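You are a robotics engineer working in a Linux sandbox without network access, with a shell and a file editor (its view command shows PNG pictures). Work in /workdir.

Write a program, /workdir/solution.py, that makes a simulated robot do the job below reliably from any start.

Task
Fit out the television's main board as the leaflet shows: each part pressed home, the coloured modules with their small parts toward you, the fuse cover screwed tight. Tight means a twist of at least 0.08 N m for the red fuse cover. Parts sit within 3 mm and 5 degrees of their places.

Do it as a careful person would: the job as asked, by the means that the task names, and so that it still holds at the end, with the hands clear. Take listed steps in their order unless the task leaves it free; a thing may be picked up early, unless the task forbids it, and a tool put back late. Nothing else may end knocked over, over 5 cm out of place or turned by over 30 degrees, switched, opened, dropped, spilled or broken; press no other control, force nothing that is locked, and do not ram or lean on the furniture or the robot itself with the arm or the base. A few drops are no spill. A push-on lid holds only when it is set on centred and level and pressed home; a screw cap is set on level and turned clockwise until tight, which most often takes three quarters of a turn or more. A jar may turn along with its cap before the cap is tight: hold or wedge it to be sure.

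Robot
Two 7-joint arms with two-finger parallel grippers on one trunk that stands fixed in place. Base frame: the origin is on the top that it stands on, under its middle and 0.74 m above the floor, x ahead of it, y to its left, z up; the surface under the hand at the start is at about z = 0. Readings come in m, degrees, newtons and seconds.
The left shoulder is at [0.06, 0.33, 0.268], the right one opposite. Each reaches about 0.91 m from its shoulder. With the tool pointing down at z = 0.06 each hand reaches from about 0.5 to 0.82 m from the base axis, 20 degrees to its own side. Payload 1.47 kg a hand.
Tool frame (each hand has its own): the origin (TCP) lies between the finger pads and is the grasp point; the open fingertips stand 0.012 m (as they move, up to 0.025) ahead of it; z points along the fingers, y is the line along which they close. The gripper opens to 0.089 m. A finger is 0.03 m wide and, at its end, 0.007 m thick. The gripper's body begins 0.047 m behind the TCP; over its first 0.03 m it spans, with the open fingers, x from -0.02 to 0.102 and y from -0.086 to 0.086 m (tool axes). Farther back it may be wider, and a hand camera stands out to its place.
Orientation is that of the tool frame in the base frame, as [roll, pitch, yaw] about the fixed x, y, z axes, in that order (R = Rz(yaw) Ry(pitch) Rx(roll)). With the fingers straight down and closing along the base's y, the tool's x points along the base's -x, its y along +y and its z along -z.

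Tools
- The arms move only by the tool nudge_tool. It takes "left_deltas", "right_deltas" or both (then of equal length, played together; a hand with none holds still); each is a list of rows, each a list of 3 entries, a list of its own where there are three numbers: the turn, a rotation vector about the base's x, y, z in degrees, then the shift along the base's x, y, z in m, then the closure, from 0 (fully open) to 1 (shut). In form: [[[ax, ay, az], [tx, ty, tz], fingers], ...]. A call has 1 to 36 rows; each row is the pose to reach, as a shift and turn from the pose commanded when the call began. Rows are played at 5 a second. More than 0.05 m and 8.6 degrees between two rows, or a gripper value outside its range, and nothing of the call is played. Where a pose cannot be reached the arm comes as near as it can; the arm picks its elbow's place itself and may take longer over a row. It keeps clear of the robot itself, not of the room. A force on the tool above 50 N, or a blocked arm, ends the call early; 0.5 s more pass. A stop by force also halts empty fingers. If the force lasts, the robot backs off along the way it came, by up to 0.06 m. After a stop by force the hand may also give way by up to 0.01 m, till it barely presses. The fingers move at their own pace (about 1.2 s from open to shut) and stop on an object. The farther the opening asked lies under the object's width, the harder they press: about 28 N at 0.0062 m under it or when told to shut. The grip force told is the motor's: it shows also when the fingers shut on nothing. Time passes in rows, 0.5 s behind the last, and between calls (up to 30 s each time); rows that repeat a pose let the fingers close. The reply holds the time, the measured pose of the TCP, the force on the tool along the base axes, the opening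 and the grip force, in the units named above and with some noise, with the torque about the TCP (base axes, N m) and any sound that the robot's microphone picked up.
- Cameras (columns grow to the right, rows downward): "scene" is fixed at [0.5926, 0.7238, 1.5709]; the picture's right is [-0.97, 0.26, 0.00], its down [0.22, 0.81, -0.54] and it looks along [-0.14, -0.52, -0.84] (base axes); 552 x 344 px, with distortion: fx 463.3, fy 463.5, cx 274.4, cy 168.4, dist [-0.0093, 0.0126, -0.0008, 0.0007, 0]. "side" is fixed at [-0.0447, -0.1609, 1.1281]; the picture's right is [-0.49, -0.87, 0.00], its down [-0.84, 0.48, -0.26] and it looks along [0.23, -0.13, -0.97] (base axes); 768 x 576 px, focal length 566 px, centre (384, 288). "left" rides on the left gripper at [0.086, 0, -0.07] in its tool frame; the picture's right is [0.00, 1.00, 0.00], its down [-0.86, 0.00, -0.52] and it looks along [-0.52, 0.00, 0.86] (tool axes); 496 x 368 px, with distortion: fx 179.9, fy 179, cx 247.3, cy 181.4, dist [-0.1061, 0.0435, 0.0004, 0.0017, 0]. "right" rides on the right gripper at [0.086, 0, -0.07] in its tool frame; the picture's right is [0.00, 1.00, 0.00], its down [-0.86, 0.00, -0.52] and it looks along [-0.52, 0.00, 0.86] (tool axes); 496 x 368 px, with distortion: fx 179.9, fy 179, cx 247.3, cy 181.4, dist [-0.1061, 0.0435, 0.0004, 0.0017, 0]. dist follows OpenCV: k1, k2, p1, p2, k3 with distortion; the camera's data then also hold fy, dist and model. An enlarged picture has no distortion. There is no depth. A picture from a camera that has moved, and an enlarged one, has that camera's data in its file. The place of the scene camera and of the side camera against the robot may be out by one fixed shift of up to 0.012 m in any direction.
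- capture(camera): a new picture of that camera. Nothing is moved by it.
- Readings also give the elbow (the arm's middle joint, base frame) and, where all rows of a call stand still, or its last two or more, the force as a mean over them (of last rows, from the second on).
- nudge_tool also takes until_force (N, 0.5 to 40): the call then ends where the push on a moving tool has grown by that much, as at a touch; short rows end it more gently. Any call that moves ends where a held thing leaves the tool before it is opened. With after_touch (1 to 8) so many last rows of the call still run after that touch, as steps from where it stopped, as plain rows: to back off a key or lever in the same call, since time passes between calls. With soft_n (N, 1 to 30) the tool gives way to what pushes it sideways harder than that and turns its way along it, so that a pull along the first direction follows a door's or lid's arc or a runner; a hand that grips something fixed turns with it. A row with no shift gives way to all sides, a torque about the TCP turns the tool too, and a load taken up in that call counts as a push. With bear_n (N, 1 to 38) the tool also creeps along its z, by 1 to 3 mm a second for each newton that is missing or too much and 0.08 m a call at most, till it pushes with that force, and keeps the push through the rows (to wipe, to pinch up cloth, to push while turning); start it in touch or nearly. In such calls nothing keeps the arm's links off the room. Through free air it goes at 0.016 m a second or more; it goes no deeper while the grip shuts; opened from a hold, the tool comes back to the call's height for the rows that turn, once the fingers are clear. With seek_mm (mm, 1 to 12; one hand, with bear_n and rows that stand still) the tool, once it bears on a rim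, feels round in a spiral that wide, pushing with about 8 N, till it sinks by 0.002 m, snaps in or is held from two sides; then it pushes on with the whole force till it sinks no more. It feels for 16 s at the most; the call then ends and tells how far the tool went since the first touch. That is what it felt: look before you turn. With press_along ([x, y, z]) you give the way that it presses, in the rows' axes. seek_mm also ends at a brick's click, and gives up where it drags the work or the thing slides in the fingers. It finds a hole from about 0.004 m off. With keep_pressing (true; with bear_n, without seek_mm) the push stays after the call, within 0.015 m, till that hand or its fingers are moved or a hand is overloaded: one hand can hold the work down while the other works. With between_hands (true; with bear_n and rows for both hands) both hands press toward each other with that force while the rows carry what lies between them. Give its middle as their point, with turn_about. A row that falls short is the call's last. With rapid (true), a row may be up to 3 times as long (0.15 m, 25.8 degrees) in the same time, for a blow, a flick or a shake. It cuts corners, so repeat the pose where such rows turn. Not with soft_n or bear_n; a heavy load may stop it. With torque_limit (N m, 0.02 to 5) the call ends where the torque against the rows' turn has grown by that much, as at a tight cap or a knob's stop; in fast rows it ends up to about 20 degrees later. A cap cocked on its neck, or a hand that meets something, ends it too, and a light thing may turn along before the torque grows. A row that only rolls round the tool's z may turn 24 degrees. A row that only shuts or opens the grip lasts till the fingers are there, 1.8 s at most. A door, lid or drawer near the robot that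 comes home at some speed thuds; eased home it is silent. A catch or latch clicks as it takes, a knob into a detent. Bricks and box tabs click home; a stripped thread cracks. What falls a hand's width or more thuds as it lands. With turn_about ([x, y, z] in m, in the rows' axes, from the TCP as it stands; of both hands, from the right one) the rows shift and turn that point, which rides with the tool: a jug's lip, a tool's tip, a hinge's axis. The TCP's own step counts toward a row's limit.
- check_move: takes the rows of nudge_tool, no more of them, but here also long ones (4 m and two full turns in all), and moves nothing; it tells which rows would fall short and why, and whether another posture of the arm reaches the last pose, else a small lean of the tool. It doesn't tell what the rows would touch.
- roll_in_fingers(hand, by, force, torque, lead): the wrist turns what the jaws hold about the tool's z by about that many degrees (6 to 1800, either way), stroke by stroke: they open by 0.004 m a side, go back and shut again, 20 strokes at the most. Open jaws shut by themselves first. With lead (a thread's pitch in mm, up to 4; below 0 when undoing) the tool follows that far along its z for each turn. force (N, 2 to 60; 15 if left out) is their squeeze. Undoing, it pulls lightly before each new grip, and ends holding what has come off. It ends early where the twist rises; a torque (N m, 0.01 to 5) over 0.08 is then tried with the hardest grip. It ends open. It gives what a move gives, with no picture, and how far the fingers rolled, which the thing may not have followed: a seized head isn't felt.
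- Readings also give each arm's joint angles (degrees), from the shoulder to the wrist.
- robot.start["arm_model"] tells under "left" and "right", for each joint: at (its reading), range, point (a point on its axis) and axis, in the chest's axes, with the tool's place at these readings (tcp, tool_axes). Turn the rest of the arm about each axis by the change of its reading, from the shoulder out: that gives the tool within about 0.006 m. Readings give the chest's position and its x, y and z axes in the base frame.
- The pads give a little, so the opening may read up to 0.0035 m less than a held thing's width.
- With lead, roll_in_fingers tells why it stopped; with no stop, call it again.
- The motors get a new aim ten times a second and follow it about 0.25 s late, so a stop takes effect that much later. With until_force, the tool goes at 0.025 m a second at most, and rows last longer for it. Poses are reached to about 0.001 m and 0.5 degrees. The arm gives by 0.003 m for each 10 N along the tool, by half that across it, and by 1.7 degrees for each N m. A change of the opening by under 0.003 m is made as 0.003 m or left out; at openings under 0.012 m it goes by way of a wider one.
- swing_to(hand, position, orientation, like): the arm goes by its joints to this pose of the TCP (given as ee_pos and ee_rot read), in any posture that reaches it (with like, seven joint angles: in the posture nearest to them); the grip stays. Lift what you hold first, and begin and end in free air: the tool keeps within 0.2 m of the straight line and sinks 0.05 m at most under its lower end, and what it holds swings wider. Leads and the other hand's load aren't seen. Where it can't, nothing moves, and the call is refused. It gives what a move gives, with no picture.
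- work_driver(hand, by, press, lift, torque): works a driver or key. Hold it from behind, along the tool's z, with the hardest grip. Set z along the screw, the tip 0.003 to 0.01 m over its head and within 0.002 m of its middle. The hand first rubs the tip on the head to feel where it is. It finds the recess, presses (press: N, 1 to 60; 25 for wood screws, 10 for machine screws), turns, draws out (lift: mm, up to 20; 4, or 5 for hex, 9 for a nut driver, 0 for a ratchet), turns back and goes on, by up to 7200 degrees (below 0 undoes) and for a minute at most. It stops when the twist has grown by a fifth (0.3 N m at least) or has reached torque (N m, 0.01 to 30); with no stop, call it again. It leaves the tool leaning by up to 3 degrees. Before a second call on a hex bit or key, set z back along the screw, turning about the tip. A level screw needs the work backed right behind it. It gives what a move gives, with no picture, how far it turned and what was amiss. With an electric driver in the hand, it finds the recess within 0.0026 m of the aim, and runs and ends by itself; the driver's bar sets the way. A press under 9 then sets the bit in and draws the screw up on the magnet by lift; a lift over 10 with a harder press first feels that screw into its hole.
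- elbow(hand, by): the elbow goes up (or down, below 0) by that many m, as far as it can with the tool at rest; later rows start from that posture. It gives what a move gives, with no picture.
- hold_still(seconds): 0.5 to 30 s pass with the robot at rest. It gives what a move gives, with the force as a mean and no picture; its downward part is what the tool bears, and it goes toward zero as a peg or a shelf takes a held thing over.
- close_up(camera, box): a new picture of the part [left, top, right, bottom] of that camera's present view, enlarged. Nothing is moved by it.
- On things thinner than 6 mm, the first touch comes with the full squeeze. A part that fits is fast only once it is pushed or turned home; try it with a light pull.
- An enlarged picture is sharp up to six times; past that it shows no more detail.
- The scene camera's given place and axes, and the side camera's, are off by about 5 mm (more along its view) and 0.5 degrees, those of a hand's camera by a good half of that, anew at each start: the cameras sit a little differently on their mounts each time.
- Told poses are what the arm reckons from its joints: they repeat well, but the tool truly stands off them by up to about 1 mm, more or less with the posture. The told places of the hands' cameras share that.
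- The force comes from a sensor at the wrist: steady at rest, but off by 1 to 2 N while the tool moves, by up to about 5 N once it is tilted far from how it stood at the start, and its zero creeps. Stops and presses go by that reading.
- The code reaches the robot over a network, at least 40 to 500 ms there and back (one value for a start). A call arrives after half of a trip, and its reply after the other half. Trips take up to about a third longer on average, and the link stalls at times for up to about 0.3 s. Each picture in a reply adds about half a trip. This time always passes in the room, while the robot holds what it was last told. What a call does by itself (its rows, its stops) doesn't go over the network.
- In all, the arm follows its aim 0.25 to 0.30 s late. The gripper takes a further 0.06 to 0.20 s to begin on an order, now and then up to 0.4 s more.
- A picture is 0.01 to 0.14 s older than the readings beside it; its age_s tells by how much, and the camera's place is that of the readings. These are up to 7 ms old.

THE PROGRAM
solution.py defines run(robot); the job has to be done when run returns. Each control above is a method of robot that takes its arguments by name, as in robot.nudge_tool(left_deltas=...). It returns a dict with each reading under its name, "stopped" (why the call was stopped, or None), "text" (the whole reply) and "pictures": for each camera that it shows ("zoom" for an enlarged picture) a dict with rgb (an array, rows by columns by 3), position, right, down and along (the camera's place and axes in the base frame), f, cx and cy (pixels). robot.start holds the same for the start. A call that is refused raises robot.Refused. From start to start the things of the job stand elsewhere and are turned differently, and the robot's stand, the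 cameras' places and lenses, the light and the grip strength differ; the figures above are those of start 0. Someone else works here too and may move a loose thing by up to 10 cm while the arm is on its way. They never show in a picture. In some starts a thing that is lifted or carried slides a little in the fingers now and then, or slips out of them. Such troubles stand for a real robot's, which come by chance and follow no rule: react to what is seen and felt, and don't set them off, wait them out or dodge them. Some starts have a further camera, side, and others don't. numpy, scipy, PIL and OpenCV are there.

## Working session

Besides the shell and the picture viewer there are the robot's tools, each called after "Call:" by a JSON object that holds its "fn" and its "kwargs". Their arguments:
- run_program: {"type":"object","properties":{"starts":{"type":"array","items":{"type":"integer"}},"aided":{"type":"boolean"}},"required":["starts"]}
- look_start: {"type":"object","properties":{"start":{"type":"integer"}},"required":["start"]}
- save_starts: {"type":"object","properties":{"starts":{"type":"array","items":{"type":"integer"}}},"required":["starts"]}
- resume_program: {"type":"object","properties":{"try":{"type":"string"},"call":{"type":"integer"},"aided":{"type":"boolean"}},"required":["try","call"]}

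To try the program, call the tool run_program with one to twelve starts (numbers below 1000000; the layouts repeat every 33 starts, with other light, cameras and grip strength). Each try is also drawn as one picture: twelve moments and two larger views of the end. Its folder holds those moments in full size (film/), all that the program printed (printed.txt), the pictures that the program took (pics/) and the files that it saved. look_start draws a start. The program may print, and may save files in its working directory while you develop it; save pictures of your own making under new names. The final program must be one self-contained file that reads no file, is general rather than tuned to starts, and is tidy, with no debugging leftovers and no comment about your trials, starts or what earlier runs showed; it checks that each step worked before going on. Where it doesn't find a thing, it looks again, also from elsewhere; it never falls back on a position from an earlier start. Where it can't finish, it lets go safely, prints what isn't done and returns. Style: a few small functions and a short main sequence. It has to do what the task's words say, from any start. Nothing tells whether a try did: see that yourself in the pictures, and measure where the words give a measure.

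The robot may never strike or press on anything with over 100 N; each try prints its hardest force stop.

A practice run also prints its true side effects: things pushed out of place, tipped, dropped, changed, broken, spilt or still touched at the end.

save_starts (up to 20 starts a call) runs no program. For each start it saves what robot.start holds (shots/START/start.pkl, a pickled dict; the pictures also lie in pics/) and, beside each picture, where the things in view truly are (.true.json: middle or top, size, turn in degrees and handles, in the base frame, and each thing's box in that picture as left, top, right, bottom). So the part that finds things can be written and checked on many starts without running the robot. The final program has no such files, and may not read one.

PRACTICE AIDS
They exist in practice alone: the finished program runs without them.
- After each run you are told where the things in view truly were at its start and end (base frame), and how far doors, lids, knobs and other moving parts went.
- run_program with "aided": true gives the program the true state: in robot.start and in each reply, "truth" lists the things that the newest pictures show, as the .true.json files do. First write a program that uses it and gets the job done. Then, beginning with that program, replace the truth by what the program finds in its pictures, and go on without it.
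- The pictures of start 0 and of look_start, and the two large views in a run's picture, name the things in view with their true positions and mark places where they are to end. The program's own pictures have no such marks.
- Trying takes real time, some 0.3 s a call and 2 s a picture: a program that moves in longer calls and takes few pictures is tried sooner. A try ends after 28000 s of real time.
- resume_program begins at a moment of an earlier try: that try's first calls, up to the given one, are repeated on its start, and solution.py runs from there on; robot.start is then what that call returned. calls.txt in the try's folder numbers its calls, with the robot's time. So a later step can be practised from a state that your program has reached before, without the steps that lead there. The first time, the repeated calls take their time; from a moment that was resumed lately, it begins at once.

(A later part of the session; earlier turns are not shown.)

```bash
cd /workdir; cat src/30_vision.py src/35_search.py
```

```text
# ---------------------------------------------------------------- pictures

def sample(image, pixels):
    return cv2.remap(image, pixels.astype(np.float32), None, cv2.INTER_LINEAR, borderMode=cv2.BORDER_REPLICATE)


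class View:
    """An enlarged (so undistorted) picture, the pose of its camera and the robot's limbs that may be in it."""

    def __init__(self, picture, arm, limbs):
        axes = Rotation.from_matrix(np.column_stack([picture[k] for k in ("right", "down", "along")]))
        self.told = pose(picture["position"] + arm.offset, axes.as_matrix())
        self.pose, self.wood, self.limbs = self.told @ arm.mount, arm.wood, limbs
        self.f, self.centre = picture["f"], np.array([picture["cx"], picture["cy"]])
        self.rgb = picture["rgb"].astype(np.float32)
        self.size = np.array(self.rgb.shape[1::-1])
        self.columns, self.rows = self.size // 2        # of the grid on which colours are judged
        self.grid = np.stack(np.meshgrid(np.arange(self.columns), np.arange(self.rows)), -1) * 2 + 0.5

    @property
    def eye(self):
        return self.pose[:3, 3]

    @cached_property
    def slopes(self):
        level = cv2.GaussianBlur(np.log(self.rgb + 25), (0, 0), 0.8)
        return [cv2.Scharr(level, -1, *order, scale=1 / 32) for order in ((1, 0), (0, 1))]

    @cached_property
    def tones(self):
        """Brightness, red against green and green against blue on the grid, as logarithms."""
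        return np.log(sample(self.rgb, self.grid).reshape(-1, 3) + 10) @ [[1 / 3, 1, 0], [1 / 3, -1, 1], [1 / 3, 0, -1]]

    @cached_property
    def likeness(self):
        """How well each colour suits each point of the grid: 0 for the best one, down to -4."""
        tones = (self.tones - self.wood).T.astype(np.float32, order="C")

        def chance(shade):
            off = sum(((tone - mean) / width) ** 2 for tone, mean, width in zip(tones, shade, shade[3:]))
            return (1 + off / 7) ** -5 / math.prod(shade[3:])

        chances = np.array([sum(map(chance, shades)) / len(shades) for shades in PALETTE.values()])
        return np.vstack([np.log(chances / chances.max(0) + 0.02), np.full_like(tones[0], -0.7)])

    def project(self, points):
        local = apply(inverse(self.pose), points)
        return local[..., :2] / np.maximum(local[..., 2:], 1e-6) * self.f + self.centre

    def rays(self):
        flat = (self.grid.reshape(-1, 2) - self.centre) / self.f
        return np.c_[flat, np.ones(len(flat))] @ self.pose[:3, :3].T

    def shows(self, points, border):
        pixels = self.project(points)
        return ((pixels > border) & (pixels < self.size - 1 - border)).all(-1)


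class Sight:
    """A view, the depth that the known bodies have in it and how well they explain its colours."""

    def __init__(self, view, bodies):
        self.view, self.rays = view, view.rays()
        self.depth, self.colour = np.full(len(self.rays), 10.0), np.full(len(self.rays), UNKNOWN)
        self.add(view.limbs + bodies)

    def add(self, bodies):
        depth, colour = cast(bodies, self.view.eye, self.rays)
        self.colour, self.depth = np.where(depth < self.depth, colour, self.colour), np.minimum(depth, self.depth)
        self.__dict__.pop("explained", None)

    @cached_property
    def explained(self):
        colours = self.colour.astype(np.uint8).reshape(self.view.rows, -1)
        borders = cv2.morphologyEx(colours, cv2.MORPH_GRADIENT, np.ones((3, 3), np.uint8)).ravel() > 0
        like = np.take_along_axis(self.view.likeness, self.colour[None], 0)[0]
        return np.where(borders | (self.colour == PAPER), np.maximum(like, -0.7), like)

    def spots(self, points):
        """The grid's index for points in the camera's axes (x, y, z first), and whether they are in plain view."""
        view, depth = self.view, np.maximum(points[2], 1e-3)
        column, row = (((points[k] / depth * view.f + view.centre[k] + 0.5) / 2).astype(np.int32) for k in (0, 1))
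        inside = (column > 1) & (column < view.columns - 2) & (row > 1) & (row < view.rows - 2)
        index = (row * view.columns + column) * inside
        return index, inside & (depth < self.depth[index] + 3 * MM)

    def sees(self, points):
        return self.spots(apply(inverse(self.view.pose), points).T)[1]

    def judge(self, skin, poses):
        """For each pose: how much better than the known bodies the skin explains the view, and its area in view."""
        local = (inverse(self.view.pose) @ poses)[:, :3].astype(np.float32)
        points = np.c_[skin.points, np.ones(len(skin.points))].T.astype(np.float32)
        index, seen = self.spots(local.transpose(1, 0, 2) @ points)
        to_eye = -unit(np.einsum("nij,ni->nj", local[:, :, :3], local[:, :, 3]))
        mirrors = (skin.colours == METAL) & (poses[:, 2, :3] @ skin.normals.T < 0.5)
        area = np.maximum(to_eye @ skin.normals.T, 0) * (seen & ~mirrors) * skin.area / MM ** 2
        return np.array([(area * (self.view.likeness[skin.colours, index] - self.explained[index])).sum(1), area.sum(1)])


class Edges:
    """A model's edge points that a sight shows, and the steps in the picture within so many mm across them."""

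    def __init__(self, sight, solids, T, reach, body=()):
        view = self.view = sight.view
        eye = apply(inverse(T), view.eye)
        point, inset, along, contour = (np.concatenate(a) for a in zip(*(solid.outline(eye) for solid in solids)))
        keep = np.flatnonzero(sight.sees(apply(T, point)))
        depth, _ = cast([([*solids, *body], np.eye(4))], eye, point[keep] - eye)
        keep = keep[(1 - depth) * np.linalg.norm(point[keep] - eye, axis=1) < 0.3 * MM]
        self.points, self.weight = (point + inset)[keep], np.where(contour[keep], 1.0, 0.5)
        if len(keep):
            self.width = max(2, round(reach * MM * view.f / np.linalg.norm(self.points - eye, axis=1).mean()))
            self.search(apply(T, self.points), along[keep] @ T[:3, :3].T)

    def search(self, points, along):
        self.pixels = self.view.project(points)
        tangent = unit(self.view.project(points + along * 0.1 * MM) - self.pixels)
        self.normal = tangent[:, ::-1] * [1, -1]
        offsets = np.arange(-self.width - 1, self.width + 2)
        lines = self.pixels[:, None] + offsets[:, None] * self.normal[:, None]
        du, dv = (sum(sample(image, lines + k * tangent[:, None]) for k in (-2, 0, 2)) / 3 for image in self.view.slopes)
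        across, lengthwise = (((du * way[:, :1, None] + dv * way[:, 1:, None]) ** 2).sum(2)
                              for way in (self.normal, tangent))
        step = np.sqrt(np.maximum(across - 3 * lengthwise, 0))
        before, here, after = step[:, :-2], step[:, 1:-1], step[:, 2:]
        peak = (here > before) & (here >= after)
        self.where = offsets[1:-1] + peak * 0.5 * (before - after) / np.minimum(before - 2 * here + after, -1e-9)
        self.strength = peak * here ** 2 / (here ** 2 + 0.03 ** 2)

    def pull(self, T, narrow):
        """The normal equations that draw the pose to the nearest steps, and how much of the edges has one."""
        view, world, sigma = self.view, apply(T, self.points), max(0.7, narrow * self.width)
        now = view.project(world)
        miss = self.where - ((now - self.pixels) * self.normal).sum(1, keepdims=True)
        share = self.strength * np.exp(-0.5 * (miss / sigma) ** 2)
        support = share.sum(1)
        miss = (share * miss).sum(1) / (support + 1e-9)
        trust = self.weight * support / (support + 0.15) / (2 * sigma) ** 2
        gradient = np.c_[self.normal * view.f, -(self.normal * (now - view.centre)).sum(1)] @ view.pose[:3, :3].T
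        gradient /= (world - view.eye) @ view.pose[:3, 2:3]
        jacobian = np.c_[gradient, np.cross(world - T[:3, 3], gradient)]
        return jacobian.T @ (jacobian * trust[:, None]), jacobian.T @ (miss * trust), self.weight @ share.max(1)


def edges_in(sights, *model):
    return [edges for sight in sights if len((edges := Edges(sight, *model)).points)]


def align(solids, T, sights, leeway, reaches=(3, 1.5, 0.8)):
    """Move a model onto the edges in the sights; returns its pose and the share of its edges that was found."""
    prior, stiffness = T, np.linalg.inv(leeway @ leeway.T)
    for reach in reaches:
        groups = edges_in(sights, solids, T, reach)
        if not groups:
            return T, 0.0
        for narrow in (0.6, 0.45, 0.35, 0.3, 0.3):
            matrix, pull, found = map(sum, zip(*(edges.pull(T, narrow) for edges in groups)))
            T = displaced(T, np.linalg.solve(matrix + stiffness, pull + stiffness @ step_between(T, prior)))
    return T, found / (sum(edges.weight.sum() for edges in groups) + 3)


def solve_mount(views, seen, board):
    """The camera's mount and the board's pose that best explain where each view has seen the board."""
    marks = lattice((-0.09, 0, 0.09), (-0.16, -0.05, 0.05, 0.16), (0.034,))
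    leeway = np.r_[spread(3, 0.3).diagonal(), spread([50, 50, 0.5], [0.05, 0.05, 5]).diagonal()]

    def bearings(camera, T):
        return unit(apply(inverse(camera) @ T, marks))

    def misses(x):
        mount, T = displaced(np.eye(4), x[:6]), displaced(board, x[6:])
        errors = [bearings(view.told @ mount, T) - bearings(view.pose, where) for view, where in zip(views, seen)]
        return np.r_[np.ravel(errors) / 0.003, x / leeway]

    x = least_squares(misses, np.zeros(12), x_scale=leeway).x
    return displaced(np.eye(4), x[:6]), displaced(board, x[6:])
# ---------------------------------------------------------------- finding things

RNG = np.random.default_rng(0)
WELL_SEEN, BARELY_SEEN = 0.52, 0.28       # shares of a model's edges that are found in pictures
DAPPLED = 0.115                           # more contrast than a module's bare side has
UPRIGHT, LYING, UPSIDE_DOWN = [np.eye(4)], [turn(Y, 90), turn(Y, -90), turn(X, 90)], [turn(X, 180)]
ANY_REST = UPRIGHT + LYING + UPSIDE_DOWN
QUARTER_TURNS = [pose(axes=axes) for axes in Rotation.create_group("O").as_matrix().round()]
CARD = lattice([0], np.linspace(-19, 19, 57), np.linspace(14, 37, 35)).reshape(57, 35, 3) * MM
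BENCH_SKIN, BOARD_SKIN, LEAFLET_SKIN = Skin(FRAME + TRAYS, 1500), Skin(BOARD, 9000), Skin(LEAFLET, 600)


def judge(skin, poses, sights):
    return sum(sight.judge(skin, poses) for sight in sights)


def climb(skin, poses, sights, leeway, keeps=(32, 20, 14, 10, 8, 8, 6, 6)):
    """Shake the best of the poses, ever more gently, toward the colours in the sights; the best come first."""
    gains = np.concatenate([judge(skin, poses[k:k + 400], sights)[0] for k in range(0, len(poses), 400)])
    for stage, keep in enumerate(keeps):
        trials = np.repeat(poses[np.argsort(-gains)[:keep]], 14, axis=0)
        steps = RNG.normal(size=(len(trials), 6)) @ leeway.T * 0.78 ** stage
        steps[::14] = 0
        turns = Rotation.from_rotvec(steps[:, 3:]).as_matrix()
        arms = trials[:, :3, :3] @ skin.points.mean(0)
        trials[:, :3, 3] += steps[:, :3] + arms - np.einsum("nij,nj->ni", turns, arms)
        trials[:, :3, :3] = turns @ trials[:, :3, :3]
        gains = judge(skin, trials, sights)[0].reshape(-1, 14)
        poses, gains = trials[gains.argmax(1) + np.arange(0, len(trials), 14)], gains.max(1)
    return poses[np.argsort(-gains)]


def resting(kind, feet, rests, step=15):
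    """The poses in which a part rests over points of the floor, at every so many degrees of heading."""
    ways = [pose(((kind.middle - kind.corners) @ rest[2, :3]).max() * Z) @ turn(Z, yaw) @ rest @ pose(-kind.middle)
            for rest in rests for yaw in range(0, 360, step)]
    return np.concatenate([pose(foot) @ np.array(ways) for foot in feet])


def floor_under(bodies, points):
    """The points dropped onto the bodies, and the colour that each lands on."""
    eye = np.array([0.3, -0.1, 100.0])
    rays = points * [1, 1, 0] - eye
    depth, colour = cast(bodies, eye, rays)
    return eye + rays * np.minimum(depth, 2)[:, None], colour


def hot_spots(kind, floor, sight, count):
    """The points of the floor over which the sight shows most of the part's colours."""
    size, heights = np.sqrt(kind.bulk) * MM, np.array([kind.half[0], *kind.half[2] * np.array([1, 1.8])])
    view, probes = sight.view, (floor + heights[:, None, None] * Z).reshape(-1, 3)
    colours = [colour for colour in PALETTE if np.mean(kind.skin.colours == colour) > 0.2]
    width = max(2, round(0.35 * size * view.f / np.median(sight.depth)))
    gain = (view.likeness[colours].max(0) - sight.explained).reshape(view.rows, -1)
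    gain = cv2.blur(gain, (width, width)) - 2 * np.maximum(0, cv2.blur(gain, (4 * width, 4 * width)))
    index, seen = sight.spots(apply(inverse(view.pose), probes).T)
    found, heat = [], (seen * gain.ravel()[index]).reshape(3, -1).max(0)
    while len(found) < count and heat.max(initial=0) > 0.5:
        found.append(floor[heat.argmax()])
        heat[np.linalg.norm(floor - found[-1], axis=1) < 30 * MM] = 0
    return found


def stands_out(kind, T, sights):
    """Whether the colours end where the part does; the fuse would fit into any pale patch otherwise."""
    shifts = [pose(shift * MM) for shift in (0 * Z, 8 * Y, -8 * Y, 28 * Z, -28 * Z)]
    here, *beside = judge(kind.skin, T @ np.array(shifts), sights)[0]
    return kind is not FUSE or max(beside) < 0.4 * here


def pick_out(kinds, floor, sight, rests, visited):
    """The plainest sign of a part of these kinds over the floor's points, away from the visited places; or None."""
    best, found = 40, None
    for place in visited:
        floor = floor[np.linalg.norm(floor[:, :2] - place[:2], axis=1) > 15 * MM]
    for kind in kinds:
        for foot in hot_spots(kind, floor, sight, 2):
            T = climb(kind.skin, resting(kind, [foot], rests), [sight], spread([6, 6, 1], [0, 0, 12]))[0]
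            plainness = sight.judge(kind.skin, T[None])[:, 0] @ [1, -0.4 if kind.thin else -0.8]
            fresh = all(np.linalg.norm(apply(T, kind.middle) - place) > 15 * MM for place in visited)
            if plainness > best and fresh and stands_out(kind, T, [sight]):
                best, found = plainness, Part(kind, T)
    return found


@cache
def twins(kind):
    """The distinct turns after which a part, or its main solid, fills about the same space."""
    found = [np.eye(4)]
    for box, twist in itertools.product((kind, kind.solids[0]), QUARTER_TURNS):
        twin = pose(box.middle) @ twist @ pose(-box.middle)
        apart = np.abs(np.array(found)[:, None] @ kind.spins - twin)[..., 2 * kind.round:].max((2, 3))
        if apart.min() > 3 * MM and np.abs(np.abs(twist[:3, :3]) @ box.half - box.half).max() < 3.1 * MM:
            found.append(twin)
    return np.array(found)


def sunk(kind, T):
    """How many mm of a part would be under the bench's top."""
    return max(0, -apply(T, kind.corners)[:, 2].min() / MM)


def merit(kind, T, support, sights):
    """How likely a pose is: by the share of its edges that was found, its colours, its marks and how it rests."""
    gain, area = judge(kind.skin, T[None], sights)[:, 0]
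    marks = edges_in(sights, kind.marks, T, 1.0, kind.solids) if kind.marks else []
    shown = sum(edges.pull(T, 0.6)[2] - 0.3 * edges.weight.sum() for edges in marks)
    return (4 * support + gain / (0.5 * area + 0.5 * len(sights) * kind.bulk)
            + 2 * shown / (sum(edges.weight.sum() for edges in marks) + 8)
            + 0.6 * (np.abs(T[2, :3]).max() > 0.9995) - 0.3 * max(0, sunk(kind, T) - 2))


def colours_agree(kind, T, sights):
    gain, area = judge(kind.skin, T[None], sights)[:, 0]
    return gain >= 0.3 * area - 100


def unspun(kind, T, like):
    """The pose, with a round part turned about its axis so that its y lies as in the other pose."""
    x = unit(np.cross(like[:3, 1], T[:3, 2]))
    return pose(T[:3, 3], np.column_stack([x, np.cross(T[:3, 2], x), T[:3, 2]])) if kind.round else T


def plumb(kind, T):
    """The pose turned about the part's middle so that its steepest axis is vertical."""
    axis = T[:3, np.abs(T[2, :3]).argmax()]
    return displaced(T @ pose(kind.middle), np.r_[0, 0, 0, np.cross(axis, Z) / axis[2]]) @ pose(-kind.middle)


def pinpoint(kind, guesses, sights, tumbled=False):
    """The pose of a part in close sights, from guesses at it, and the share of its edges that was found."""
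    if tumbled:
        middle = apply(guesses[0], kind.middle)
        guesses = np.array([pose(middle, axes) @ pose(-kind.middle) for axes in Rotation.random(600, RNG).as_matrix()])
    leeway = spread(6, 15) if tumbled else spread([6, 6, 3], [4, 4, 12])
    poses = climb(kind.skin, guesses, sights, leeway, keeps=(60, 40, 24, 16, 12, 10, 8, 8, 6))

    def best_of(starts):
        fits = [align(kind.solids, T, sights, spread(4, 8)) for T in starts]
        fits += [align(kind.solids, plumb(kind, T), sights, spread(4, [0.1, 0.1, 8])) for T, _ in fits]
        return max(fits, key=lambda fit: merit(kind, *fit, sights))

    T, support = best_of(best_of([*poses[:4], guesses[0]])[0] @ twins(kind))
    if kind is FUSE and T[2, 2] < 0:
        T = T @ pose(2 * kind.middle) @ turn(X, 180)
    level = np.cross(T[:3, 2], Z if abs(T[2, 2]) < 0.95 else X)
    return unspun(kind, T, pose(axes=np.column_stack([X, level, Z]))), support


def grounded(kind, T, support, floor, sights):
    """The pose, slid along the line of sight till the part rests at the floor's height, if it fits as well there."""
    ray = apply(T, kind.middle) - sights[0].view.eye
    slid = pose(ray * (floor - apply(T, kind.corners)[:, 2].min()) / ray[2]) @ T
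    fit = align(kind.solids, slid, sights, spread([3, 3, 0.4], [0.5, 0.5, 3]))
    return fit if fit[1] > support - 0.03 else (T, support)


def facing(kind, T, sight):
    """How plainly a sight shows a module's small parts on the side where the pose has them; below 0 if on the other."""
    eye, spots = apply(inverse(T), sight.view.eye), CARD.reshape(-1, 3)
    depth, _ = cast([(kind.solids, np.eye(4))], eye, spots - eye)
    shown = ((1 - depth) * abs(eye[0]) < 1.2 * MM) & sight.sees(apply(T, spots))
    shown = cv2.erode(shown.reshape(CARD.shape[:2]).astype(np.float32), np.ones((5, 5)))
    level = np.dstack([np.log(sample(sight.view.rgb, sight.view.project(apply(T, CARD))) + 20), np.ones_like(shown)])
    fine, coarse = (cv2.GaussianBlur(level * shown[..., None], (0, 0), width) + 1e-9 for width in (1.2, 4))
    contrast = np.linalg.norm(fine / fine[..., 3:] - coarse / coarse[..., 3:], axis=2)
    return -np.sign(eye[0]) * ((contrast - DAPPLED) * shown).mean()


def recognise(kinds, guess, feet, sights):
    """The part, of one of the kinds, that close sights show where the guess is or over the feet; or None."""
    starts = {kind: np.concatenate([guess.pose[None], resting(kind, feet, ANY_REST)]) for kind in kinds}
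    gains = {kind: judge(kind.skin, climb(kind.skin, poses, sights, spread([6, 6, 3], [4, 4, 12])), sights)[0].max()
             for kind, poses in starts.items()}
    most, fits = max(*gains.values(), 1), []

    def score(fit):
        return merit(*fit, sights) + 3 * judge(fit[0].skin, fit[1][None], sights)[0, 0] / most

    for tumbled in (False, True):
        fits += [(kind, *pinpoint(kind, starts[kind], sights, tumbled))
                 for kind in sorted(kinds, key=gains.get)[-3:] if gains[kind] > 0.5 * most]
        if not fits:
            return None
        kind, T, support = max(fits, key=score)
        if support > WELL_SEEN:
            break
    T, support = grounded(kind, T, support, feet[0][2], sights)
    gain, area = judge(kind.skin, T[None], sights)[:, 0]
    plain = gain > max(0.5 * area, 0.7 * len(sights) * kind.bulk) and support + 0.1 * min(3, gain / area) > WELL_SEEN
    if kind in MODULES.values() and sum(facing(kind, T, sight) for sight in sights) < 0:
        T = T @ turn(Z, 180)
    return Part(kind, T) if plain and sunk(kind, T) < 4 and stands_out(kind, T, sights) else None


def find_board(sights):
    """The board with its trays, anywhere before the robot."""
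    headings = np.array([turn(Z, yaw) for yaw in range(-24, 25, 8)])
    poses = np.concatenate([pose(at) @ headings for at in lattice(np.arange(0.15, 0.6, 0.025), np.arange(-0.6, 0.5, 0.025))])
    T = climb(BENCH_SKIN, poses, sights, spread([10, 10, 0], [0, 0, 3]), keeps=(8, 6, 4, 3, 2, 2, 2, 2, 1))[0]
    return align(BOARD + TRAYS, T, sights, spread([8, 8, 0], [0, 0, 2]), (8, 4))


def find_leaflet(board, sights):
    """The leaflet behind the board, in its own leaning frame."""
    for sight in sights:
        sight.add([(SURROUNDS + TRAYS + BOARD, board)])
    places = lattice(np.arange(0.1, 0.3, 0.03), np.arange(-0.3, 0.31, 0.03))
    T = climb(LEAFLET_SKIN, np.array([board @ pose(at) @ LEAFLET_LEAN for at in places]), sights,
              spread([10, 10, 0], [0, 0, 3]), keeps=(8, 6, 4, 3, 2, 2))[0]
    steps = lattice(np.arange(-0.1, 0.061, 0.02), (-0.03, 0, 0.03), (-0.1, 0, 0.1))
    return max((align(LEAFLET, displaced(T, [x, y, 0, 0, 0, yaw]), sights, spread([20, 20, 0], [0, 0, 5]), (20, 10, 5))
                for x, y, yaw in steps), key=lambda fit: fit[1])
```

```bash
cd /workdir; cat src/40_motion.py src/50_cell.py src/55_survey.py
```

```text
# ---------------------------------------------------------------- moving an arm

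GENTLE_HOP = 70 * MM


class Setback(Exception):
    """A step didn't go as planned."""


class NoWay(Setback):
    """No clear way was found for an arm."""


class NotFound(Setback):
    """A search all over the bench didn't turn a part up."""


class Arm:
    def __init__(self, robot, side):
        self.robot, self.side = robot, side
        self.mount = np.eye(4)      # the camera's true pose from its told one
        self.offset = np.zeros(3)   # the hand's true place from its told one
        self.wood = np.zeros(3)     # the tone of the bench in its camera
        self.closure, self.snapped = 0.0, False
        self.part = self.grasp = None
        self.barred = []            # tool poses that the robot wouldn't go to
        self.read(robot.start)

    def read(self, reply):
        def reading(name):
            return np.array(reply[f"{self.side}_{name}"], float)

        axes = Rotation.from_euler("xyz", reading("ee_rot"), degrees=True).as_matrix()
        self.tcp = pose(reading("ee_pos") + self.offset, axes)
        self.joints = reading("joint angles") * SENSE[self.side]
        self.force, self.opening = reading("contact_force"), float(reading("opening"))
        self.stopped = reply.get("stopped")
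        self.snapped |= any(line.startswith("heard") and "snap" in line for line in reply.get("text", "").split("\n"))
        return reply

    def call(self, control, **arguments):
        self.stopped = None
        try:
            reply = self.read(getattr(self.robot, control)(**arguments))
        except self.robot.Refused as refusal:
            raise Setback(f"{control} was refused: {refusal}") from None
        if self.part and self.opening < 0.4 * self.grasp.width:
            lost, self.part = self.part, None
            raise Setback(f"the {lost.kind.name} slipped out of the fingers")
        return reply

    def hand(self):
        """The balls of the gripper and of what it holds."""
        if not self.part:
            return hand_balls(self.opening)
        return hand_balls(self.opening, apply(inverse(self.grasp.tool), self.part.kind.skin.points[::5]))

    def play(self, steps, **options):
        rows = [[np.degrees(step[3:]).tolist(), step[:3].tolist(), self.closure] for step in steps]
        self.call("nudge_tool", **{f"{self.side}_deltas": rows}, **options)

    def shift(self, by):
        """Move by so much and come to rest, so that the force reads true."""
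        self.play([np.r_[by, 0, 0, 0]] * 3)

    def slide(self, goal, pace=25 * MM, **options):
        """Go straight to the goal, so far a row."""
        step = step_between(self.tcp, goal)
        count = int(np.clip(np.ceil(max(np.linalg.norm(step[:3]) / pace, np.degrees(np.linalg.norm(step[3:])) / 6)), 1, 35))
        self.play([step * min(1, row / count) for row in range(1, count + 2)], **options)

    def feel_way(self, goal, force=8):
        """Go to the goal through what should be free air, but for a touch at the very end."""
        self.slide(goal, until_force=force)
        short = np.linalg.norm(self.tcp[:3, 3] - goal[:3, 3])
        if self.stopped:
            if short > 2.5 * MM:
                raise Setback(f"the {self.side} hand met something: {self.stopped}")
            self.shift(0.7 * MM * Z)
        elif short > 4 * MM:
            self.barred.append(goal)
            raise Setback(f"the {self.side} hand fell short")

    def shuns(self, T):
        steps = (step_between(T, other) for other in self.barred)
        return any(np.linalg.norm(step[:2]) < 25 * MM and np.linalg.norm(step[3:]) < 0.4 for step in steps)

    def set_opening(self, opening):
        self.closure = float(np.clip(1 - opening / WIDEST, 0, 1))
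        self.play([np.zeros(6)])

    def swing(self, joints):
        """One straight move of the joints; it fails unless the whole arm arrives."""
        goal = tool_pose(self.side, joints)
        self.call("swing_to", hand=self.side, position=goal[:3, 3].tolist(), like=(joints * SENSE[self.side]).tolist(),
                  orientation=Rotation.from_matrix(goal[:3, :3]).as_euler("xyz", degrees=True).tolist())
        misses = np.linalg.norm(np.subtract(*arm_balls(self.side, np.array([joints, self.joints]), BODY_BALLS)), axis=1)
        if self.stopped or misses[-1] > 12 * MM or misses.max() > 45 * MM:
            raise Setback(f"the {self.side} arm didn't arrive: {self.stopped}")

    def hops(self, goal, least):
        """Split a straight move of the joints till the tool's place and tilt change evenly in each piece.

        The robot keeps to the straight move only then. A part is carried in short pieces, which are gentler.
        """
        if self.part:
            load = apply(inverse(self.grasp.tool), self.part.kind.middle[None])
            track = arm_balls(self.side, np.linspace(self.joints, goal, 20), load)[:, -1]
            least += int(np.linalg.norm(np.diff(track, axis=0), axis=1).sum() / GENTLE_HOP)
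        for count in range(least, least + 11):
            line = np.linspace(self.joints, goal, 8 * count + 1)
            tools = links(self.side, line)[:, 7] @ TOOL
            path = np.c_[tools[:, :3, 3], tools[:, 2, :3]]
            even = np.concatenate([np.linspace(a, b, 9)[:-1] for a, b in zip(path[::8], path[8::8])])
            stray, tilt = (even - path[:-1])[:, :3], angle(unit(even[:, 3:]), path[:-1, 3:])
            if np.linalg.norm(stray, axis=1).max() < 0.1 and stray[:, 2].max() < 0.035 and tilt.max() < 4:
                break
        return line[8::8]

    def picture(self, points=None):
        """An enlarged picture that takes in the points, or the whole view."""
        lens = self.robot.start["pictures"][self.side]
        size = np.array(lens["rgb"].shape[1::-1])
        low, high = np.zeros(2), size
        if points is not None:
            local = apply(inverse(self.tcp @ CAMERA @ self.mount), points)
            flat = np.clip(local[:, :2] / np.maximum(local[:, 2:], 0.01), -1.4, 1.4)
            bulge = np.polyval([*lens["dist"][1::-1], 1], (flat ** 2).sum(1, keepdims=True))
            pixels = flat * bulge * lens["f"] + [lens["cx"], lens["cy"]]
            low = np.clip(pixels.min(0), 0, size - 20)
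            high = np.clip(pixels.max(0), low + 20, size)
        return self.robot.close_up(camera=self.side, box=np.round([*low, *high]).astype(int).tolist())["pictures"]["zoom"]
# ---------------------------------------------------------------- the work cell

CRUISE = 95 * MM        # between jobs the hands keep above this
SKIM = 58 * MM          # beside the board a part is carried lower, so that it doesn't fall far if it slips
OVER_BOARD = block(UNKNOWN, 190, 320, (0, CRUISE / MM))
ATTITUDES = np.array([turn(Z, yaw) @ DOWN @ turn(Y, lean) for lean in (0, 18, -18, 36, -36) for yaw in range(0, 360, 30)])
VIEW_CHANGES = sorted(itertools.product((0, 25, -25, 50, -50, 90, -90, 180), (1, 0.6, 0.2), (0, 0.06, 0.14)),
                      key=lambda change: abs(change[0]) / 60 + 2 * (1 - change[1]) + 6 * change[2])


def backed_off(T, height):
    """The tool raised by that much on the line along which its open fingers pass a part."""
    way, raised = Z - T[..., 2:3, 1] * T[..., :3, 1], T.copy()
    raised[..., :3, 3] += way * height / way[..., 2:]
    return raised


class Cell:
    """The two arms and what is known of the things round them."""

    def __init__(self, robot):
        self.arms = [Arm(robot, side) for side in SHOULDER]
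        self.board = self.leaflet = None
        self.parts = []
        self.hints = []                 # places near which a part was lost
        self.busy = self.arms[0]        # the arm that was last at work

    def other(self, arm):
        return self.arms[arm is self.arms[0]]

    def loose(self, kind=None):
        return [part for part in self.parts if not part.home and kind in (None, part.kind)]

    def forget(self, part):
        if part in self.parts:
            self.parts.remove(part)
            self.hints = [part.middle, self.busy.tcp[:3, 3]]

    def fixtures(self):
        if self.leaflet is None:
            return [(STAND, np.eye(4)), ([block(WOOD, 4000, 4000, (-40, 0))], np.eye(4))]
        return [(STAND, np.eye(4)), (TABLE + SURROUNDS + TRAYS + NESTS + BOARD, self.board), (LEAFLET, self.leaflet)]

    def bodies(self, *but):
        return self.fixtures() + [(part.kind.solids, part.pose) for part in self.parts if part not in but]

    def hulls(self, but=None):
        return [([part.kind.hull], part.pose) for part in self.parts if part is not but]

    def obstacles(self, arm, bodies, other_at=PARKED):
        hand = OPEN_HAND[OPEN_HAND[:, 3] > 0]
        radii = np.r_[LINK_BALLS[:, 3], hand[:, 3]] + ARMS_APART
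        balls = np.c_[arm_balls(self.other(arm).side, other_at[None], hand)[0], radii]
        return Obstacles(self.fixtures() + bodies, np.vstack([MAST, balls]))

    def airspace(self, arm, other_at=PARKED):
        ground = [([block(UNKNOWN, 4000, 4000, (0, (SKIM if arm.part else CRUISE) / MM))], np.eye(4))]
        return self.obstacles(arm, ground + [([OVER_BOARD], self.board)] * bool(arm.part), other_at)

    def headroom(self, T, hand, laden):
        """How far all of the hand is above its cruising height."""
        centres, floor = apply(T, hand[:, :3]), CRUISE
        if laden:
            beside = (np.abs(apply(inverse(self.board), centres)) - OVER_BOARD.half)[:, :2].max(1) - hand[:, 3]
            floor = np.interp(beside, (20 * MM, 80 * MM), (CRUISE, SKIM))
        return (centres[:, 2] - hand[:, 3] - floor).min() - SAFE - 3 * MM

    def aloft(self, T, hand, laden=False):
        return backed_off(T, max(0, -self.headroom(T, hand, laden)))

    def rise(self, arm, **options):
        goal = self.aloft(arm.tcp, arm.hand(), arm.part)
        if goal[2, 3] > arm.tcp[2, 3] + 6 * MM:
            arm.slide(goal, **options)
            if arm.stopped:
                raise Setback(f"the {arm.side} hand is caught: {arm.stopped}")

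    def skimming(self, arm, joints, spare=0.0):
        """The posture with the laden hand raised or lowered to its cruising height, and so much more."""
        T = tool_pose(arm.side, joints)
        return posture_near(arm.side, joints, raised(T, spare - max(-0.1, min(self.headroom(T, arm.hand(), True), 0.15))))

    def plain_ways(self, arm, goal):
        """The straight way to the goal, and before it, for a laden hand, ways that follow it at a low height."""
        for spare, least in ((4 * MM, 2), (12 * MM, 4), (30 * MM, 4)) if arm.part else ():
            yield [*(self.skimming(arm, joints, spare) for joints in arm.hops(goal, least)[:-1]), goal]
        yield [goal]

    def park(self, arm):
        if stride(arm.joints, PARKED) > 0.03:
            self.travel(arm, PARKED)

    def travel(self, arm, goal):
        """Swing the arm to the goal posture along a clear way, with the other arm out of it."""
        self.rise(arm)
        if goal is not PARKED:
            self.park(self.other(arm))
            self.busy = arm
        if arm.part:
            goal = self.skimming(arm, goal)
        if stride(arm.joints, goal) < 5 * MM:
            return
        airspace, trouble = self.airspace(arm, self.other(arm).joints), "no clear way"
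        for attempt in range(6):
            favourites = self.plain_ways(arm, goal) if attempt < 2 else []
            way, held = find_way(arm.side, arm.joints, goal, arm.hand(), airspace, RNG, favourites), arm.part
            try:
                for corner in way or []:
                    for hop in arm.hops(corner, least=1 + attempt % 3):
                        arm.swing(hop)
                if way:
                    return
            except Setback as setback:
                if arm.stopped or arm.part is not held:
                    raise
                trouble = setback
        arm.barred.append(tool_pose(arm.side, goal))
        raise NoWay(f"the {arm.side} arm can't get there: {trouble}")

    def view(self, arm, points=None):
        robot = [body for each in self.arms for body in limbs(each.side, each.joints, each.tcp, each.opening)]
        return View(arm.picture(points), arm, robot)

    def viewpoints(self, arm, target, eye):
        """The (cost, posture) options from which the arm's camera, at eye, has the target in clear view."""
        airspace = self.airspace(arm)
        poses = ATTITUDES[angle((ATTITUDES @ CAMERA)[:, :3, :3] @ unit(Z - 0.3 * Y), unit(target - eye)) < 17]
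        poses[:, :3, 3] = eye - poses[:, :3, :3] @ CAMERA[:3, 3]
        for T in poses[(airspace.hand_gaps(poses, OPEN_HAND) > SAFE) & (poses[:, 0, 3] > 0.03)]:
            option = not arm.shuns(T) and reachable(arm.side, [T], OPEN_HAND, airspace, arm.joints)
            if option and option[0] - 0.5 * stride(arm.joints, option[1]) < 0.7:
                if cast(limbs(arm.side, option[1], T, WIDEST), eye, around(target, 10 * MM) - eye)[0].min() > 1:
                    yield option[0] + angle(T[:3, 2], -Z) / 200, option[1]

    def face(self, target, heading, slant, distance, arms=None, unlike=()):
        """Bring a camera to look down at the target from about that compass heading and slant; returns its arm.

        The view differs well from those from the points unlike.
        """
        arms = arms or sorted(self.arms, key=lambda arm: np.linalg.norm(SHOULDER[arm.side] - target)
                              - min(0.15, stride(arm.joints, PARKED)))
        bodies = self.bodies()
        for swerve, share, farther in VIEW_CHANGES:
            eye = target + (distance + farther) * (turn(Z, heading + swerve) @ turn(Y, slant * share))[:3, 2]
            fresh = all(angle(unit(eye - target), unit(point - target)) > 29 for point in unlike)
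            if fresh and eye[0] > -0.02 and cast(bodies, eye, (target - eye)[None])[0][0] > 0.97:
                for arm in arms:
                    if options := list(itertools.islice(self.viewpoints(arm, target, eye), 5)):
                        with suppress(NoWay):
                            self.travel(arm, min(options, key=lambda option: option[0])[1])
                            arm.set_opening(WIDEST)
                            return arm
        return None
# ---------------------------------------------------------------- looking round

def overviews(cell, arm, swivel):
    """Sights from high above, downward and ahead; the first one gives the tone of the bench in that camera."""
    cell.travel(arm, PARKED + swivel)
    below = cell.view(arm)
    rays = below.rays()
    x, y, _ = (below.eye - rays * below.eye[2] / np.minimum(rays[:, 2:], -1e-6)).T
    below.wood = arm.wood = np.median(below.tones[(x > 0.1) & (x < 0.55) & (np.abs(y) < 0.55)], axis=0)
    cell.travel(arm, LOOKOUT + swivel)
    return [Sight(view, cell.fixtures()) for view in (below, cell.view(arm))]


def locate_bench(cell):
    """Find the board and the leaflet; while one of them doesn't show, look from other sides too."""
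    sights = []
    for swivel in np.outer((0, 25, 50), np.eye(7)[0]):
        sights += [sight for arm in cell.arms for sight in overviews(cell, arm, swivel)]
        board, support = find_board(sights[::2])
        if support > 0.25:
            leaflet, support = find_leaflet(board, sights[-4:])
            if support > 0.33:
                cell.board, cell.leaflet = board, leaflet
                return
    raise Setback("the board and its leaflet aren't to be seen")


def calibrate(cell, arm):
    """Look at the board from four sides to learn how the arm's camera sits; returns the board's pose for this arm."""
    corners = apply(cell.board, lattice((-0.115, 0, 0.115), (-0.185, 0, 0.185), (0.03,)))
    views = [cell.view(arm, corners) for heading in range(0, 360, 90) if cell.face(corners[4], heading, 18, 0.25, [arm])]
    if len(views) < 3:
        raise Setback(f"the {arm.side} camera can't get round the board")
    for shift, reaches in ((4, (3, 1.5, 0.8)), (1.5, (1.5, 0.8)), (1, (1, 0.8))):
        seen = []
        for view in views:
            view.pose = view.told @ arm.mount
            sights, T = [Sight(view, [(TABLE, cell.board)])], cell.board
            if shift > 2:
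                T = climb(BOARD_SKIN, T[None], sights, spread([3, 3, 2], 0.3), keeps=(1, 2, 2, 2, 2, 1))[0]
            seen.append(align(BOARD, T, sights, spread(shift, 0.5), reaches)[0])
        arm.mount, cell.board = solve_mount(views, seen, cell.board)
    return cell.board


def floor_points(cell):
    """Points on all that a part could lie on within the arms' reach; on the board too once one has been lost."""
    bodies = [(STAND, np.eye(4)), (TABLE + SURROUNDS + TRAYS + FRAME, cell.board), (LEAFLET, cell.leaflet),
              *((part.kind.solids, part.pose) for part in cell.parts if part.home)]
    points, colour = floor_under(bodies, lattice(np.arange(-30, 850, 6), np.arange(-1100, 1100, 6)) * MM)
    reach = np.hypot(points[:, 0] - 0.06, np.abs(points[:, 1]) - 0.33)
    return points[~np.isin(colour, (-1, UNKNOWN, PAPER)) & (reach < 0.8) & ((colour != CIRCUIT) | bool(cell.hints))]


def missing(cell, kinds=KINDS):
    """Those of the kinds of which a part's place isn't known."""
    known = [part.kind for part in cell.parts]
    return [kind for kind in kinds if known.count(kind) < KINDS[kind]]


def telling_headings(part):
    """The two sides from which a part shows which way round it is."""
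    across, _, along = part.pose[:3, :3].T
    axis = along if abs(along[2]) < 0.7 else Y if part.kind.round else across
    if part.kind in MODULES.values() and abs(across[2]) < 0.7:
        axis = across
    heading = np.degrees(np.arctan2(axis[1], axis[0]))
    return heading + 12, heading + 168


def inspect(cell, guess, kinds):
    """Look closely, from two sides, at a guess; the part of those kinds that is there takes its place and is returned."""
    cell.forget(guess)
    part, sights, headings = guess, [], []
    while part and (fresh := [heading for heading in telling_headings(part)
                              if all(abs((heading - used + 180) % 360 - 180) > 50 for used in headings)]):
        headings += fresh
        for heading in fresh:
            if arm := cell.face(part.middle, heading, 34, 0.21, unlike=[sight.view.eye for sight in sights[-1:]]):
                sights.append(Sight(cell.view(arm, around(part.middle, part.kind.radius + 22 * MM)), cell.bodies()))
        feet = floor_under([(TABLE + TRAYS + FRAME, cell.board)], part.middle[None])[0]
        part = recognise(missing(cell, kinds), part, feet, sights) if sights else None
    if part:
        cell.parts = [other for other in cell.parts if other.home or not other.overlaps(part)] + [part]
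    return part


def take_stock(cell, view, floor, kinds, rests, visited):
    """Note the parts of those kinds that a view shows over the floor's points; returns which points it shows."""
    sight = Sight(view, cell.bodies(*cell.loose()))
    for part in cell.loose():
        gain, area = sight.judge(part.kind.skin, part.pose[None])[:, 0]
        if gain < -0.5 * area - 100:
            inspect(cell, part, KINDS)
    sight.add([(part.kind.solids, part.pose) for part in cell.loose()])
    shown = view.shows(floor, 30) & sight.sees(floor + 12 * MM * Z)
    while guess := pick_out(missing(cell, kinds), floor[shown], sight, rests, visited):
        visited.append(guess.middle)
        if part := inspect(cell, guess, kinds):
            sight.add([(part.kind.solids, part.pose)])
    return shown


def look_closer(cell, target, heading, radius):
    arm = cell.face(target + 25 * MM * Z, heading, 23, 0.27)
    return arm and cell.view(arm, around(target, radius))


def search_racks(cell):
    for kinds, nests in RACKS:
        feet = apply(cell.board, np.array(nests) * MM)
        if missing(cell, kinds):
            if view := look_closer(cell, feet.mean(0), 160, np.ptp(feet, axis=0).max() / 2 + 50 * MM):
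                take_stock(cell, view, feet, kinds, UPRIGHT, [])


def survey(cell, needed, seat):
    """Look for the parts whose places aren't known: in the racks, where one was lost, in its socket and all round."""
    search_racks(cell)
    floor, visited = floor_points(cell), []
    spots = floor[::17]
    apart = cdist(spots[:, :2], spots[:, :2])
    doubt = sum(weight * np.exp(-(np.linalg.norm((spots - centre)[:, :2], axis=1) / width) ** 2)
                for weight, centre, width in [(1, cell.board[:3, 3], 0.6), *((20, hint, 0.15) for hint in cell.hints)])
    for looks in range(45):
        if looks and not missing(cell) or looks >= 20 and cell.loose(needed):
            break
        if looks % 20 == 3 and cell.hints and missing(cell, [needed]):
            inspect(cell, Part(needed, seat), [needed])
        if looks % 15 == 14:
            visited.clear()
        best = ((apart < 0.13) @ doubt).argmax()
        doubt[apart[best] < 0.1] *= 0.4
        if view := look_closer(cell, spots[best], RNG.uniform(0, 360), 0.15):
            doubt[take_stock(cell, view, floor, KINDS, ANY_REST, visited)[::17]] *= 0.05
    if not cell.loose(needed):
        cell.parts = [part for part in cell.parts if part.home]
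        raise NotFound(f"no {needed.name} is to be found")


def confirm(cell, part):
    """The part as a fresh look shows it."""
    found = inspect(cell, part, KINDS)
    if not found or found.kind is not part.kind:
        raise Setback(f"the {part.kind.name} isn't where it was")
    return found
```

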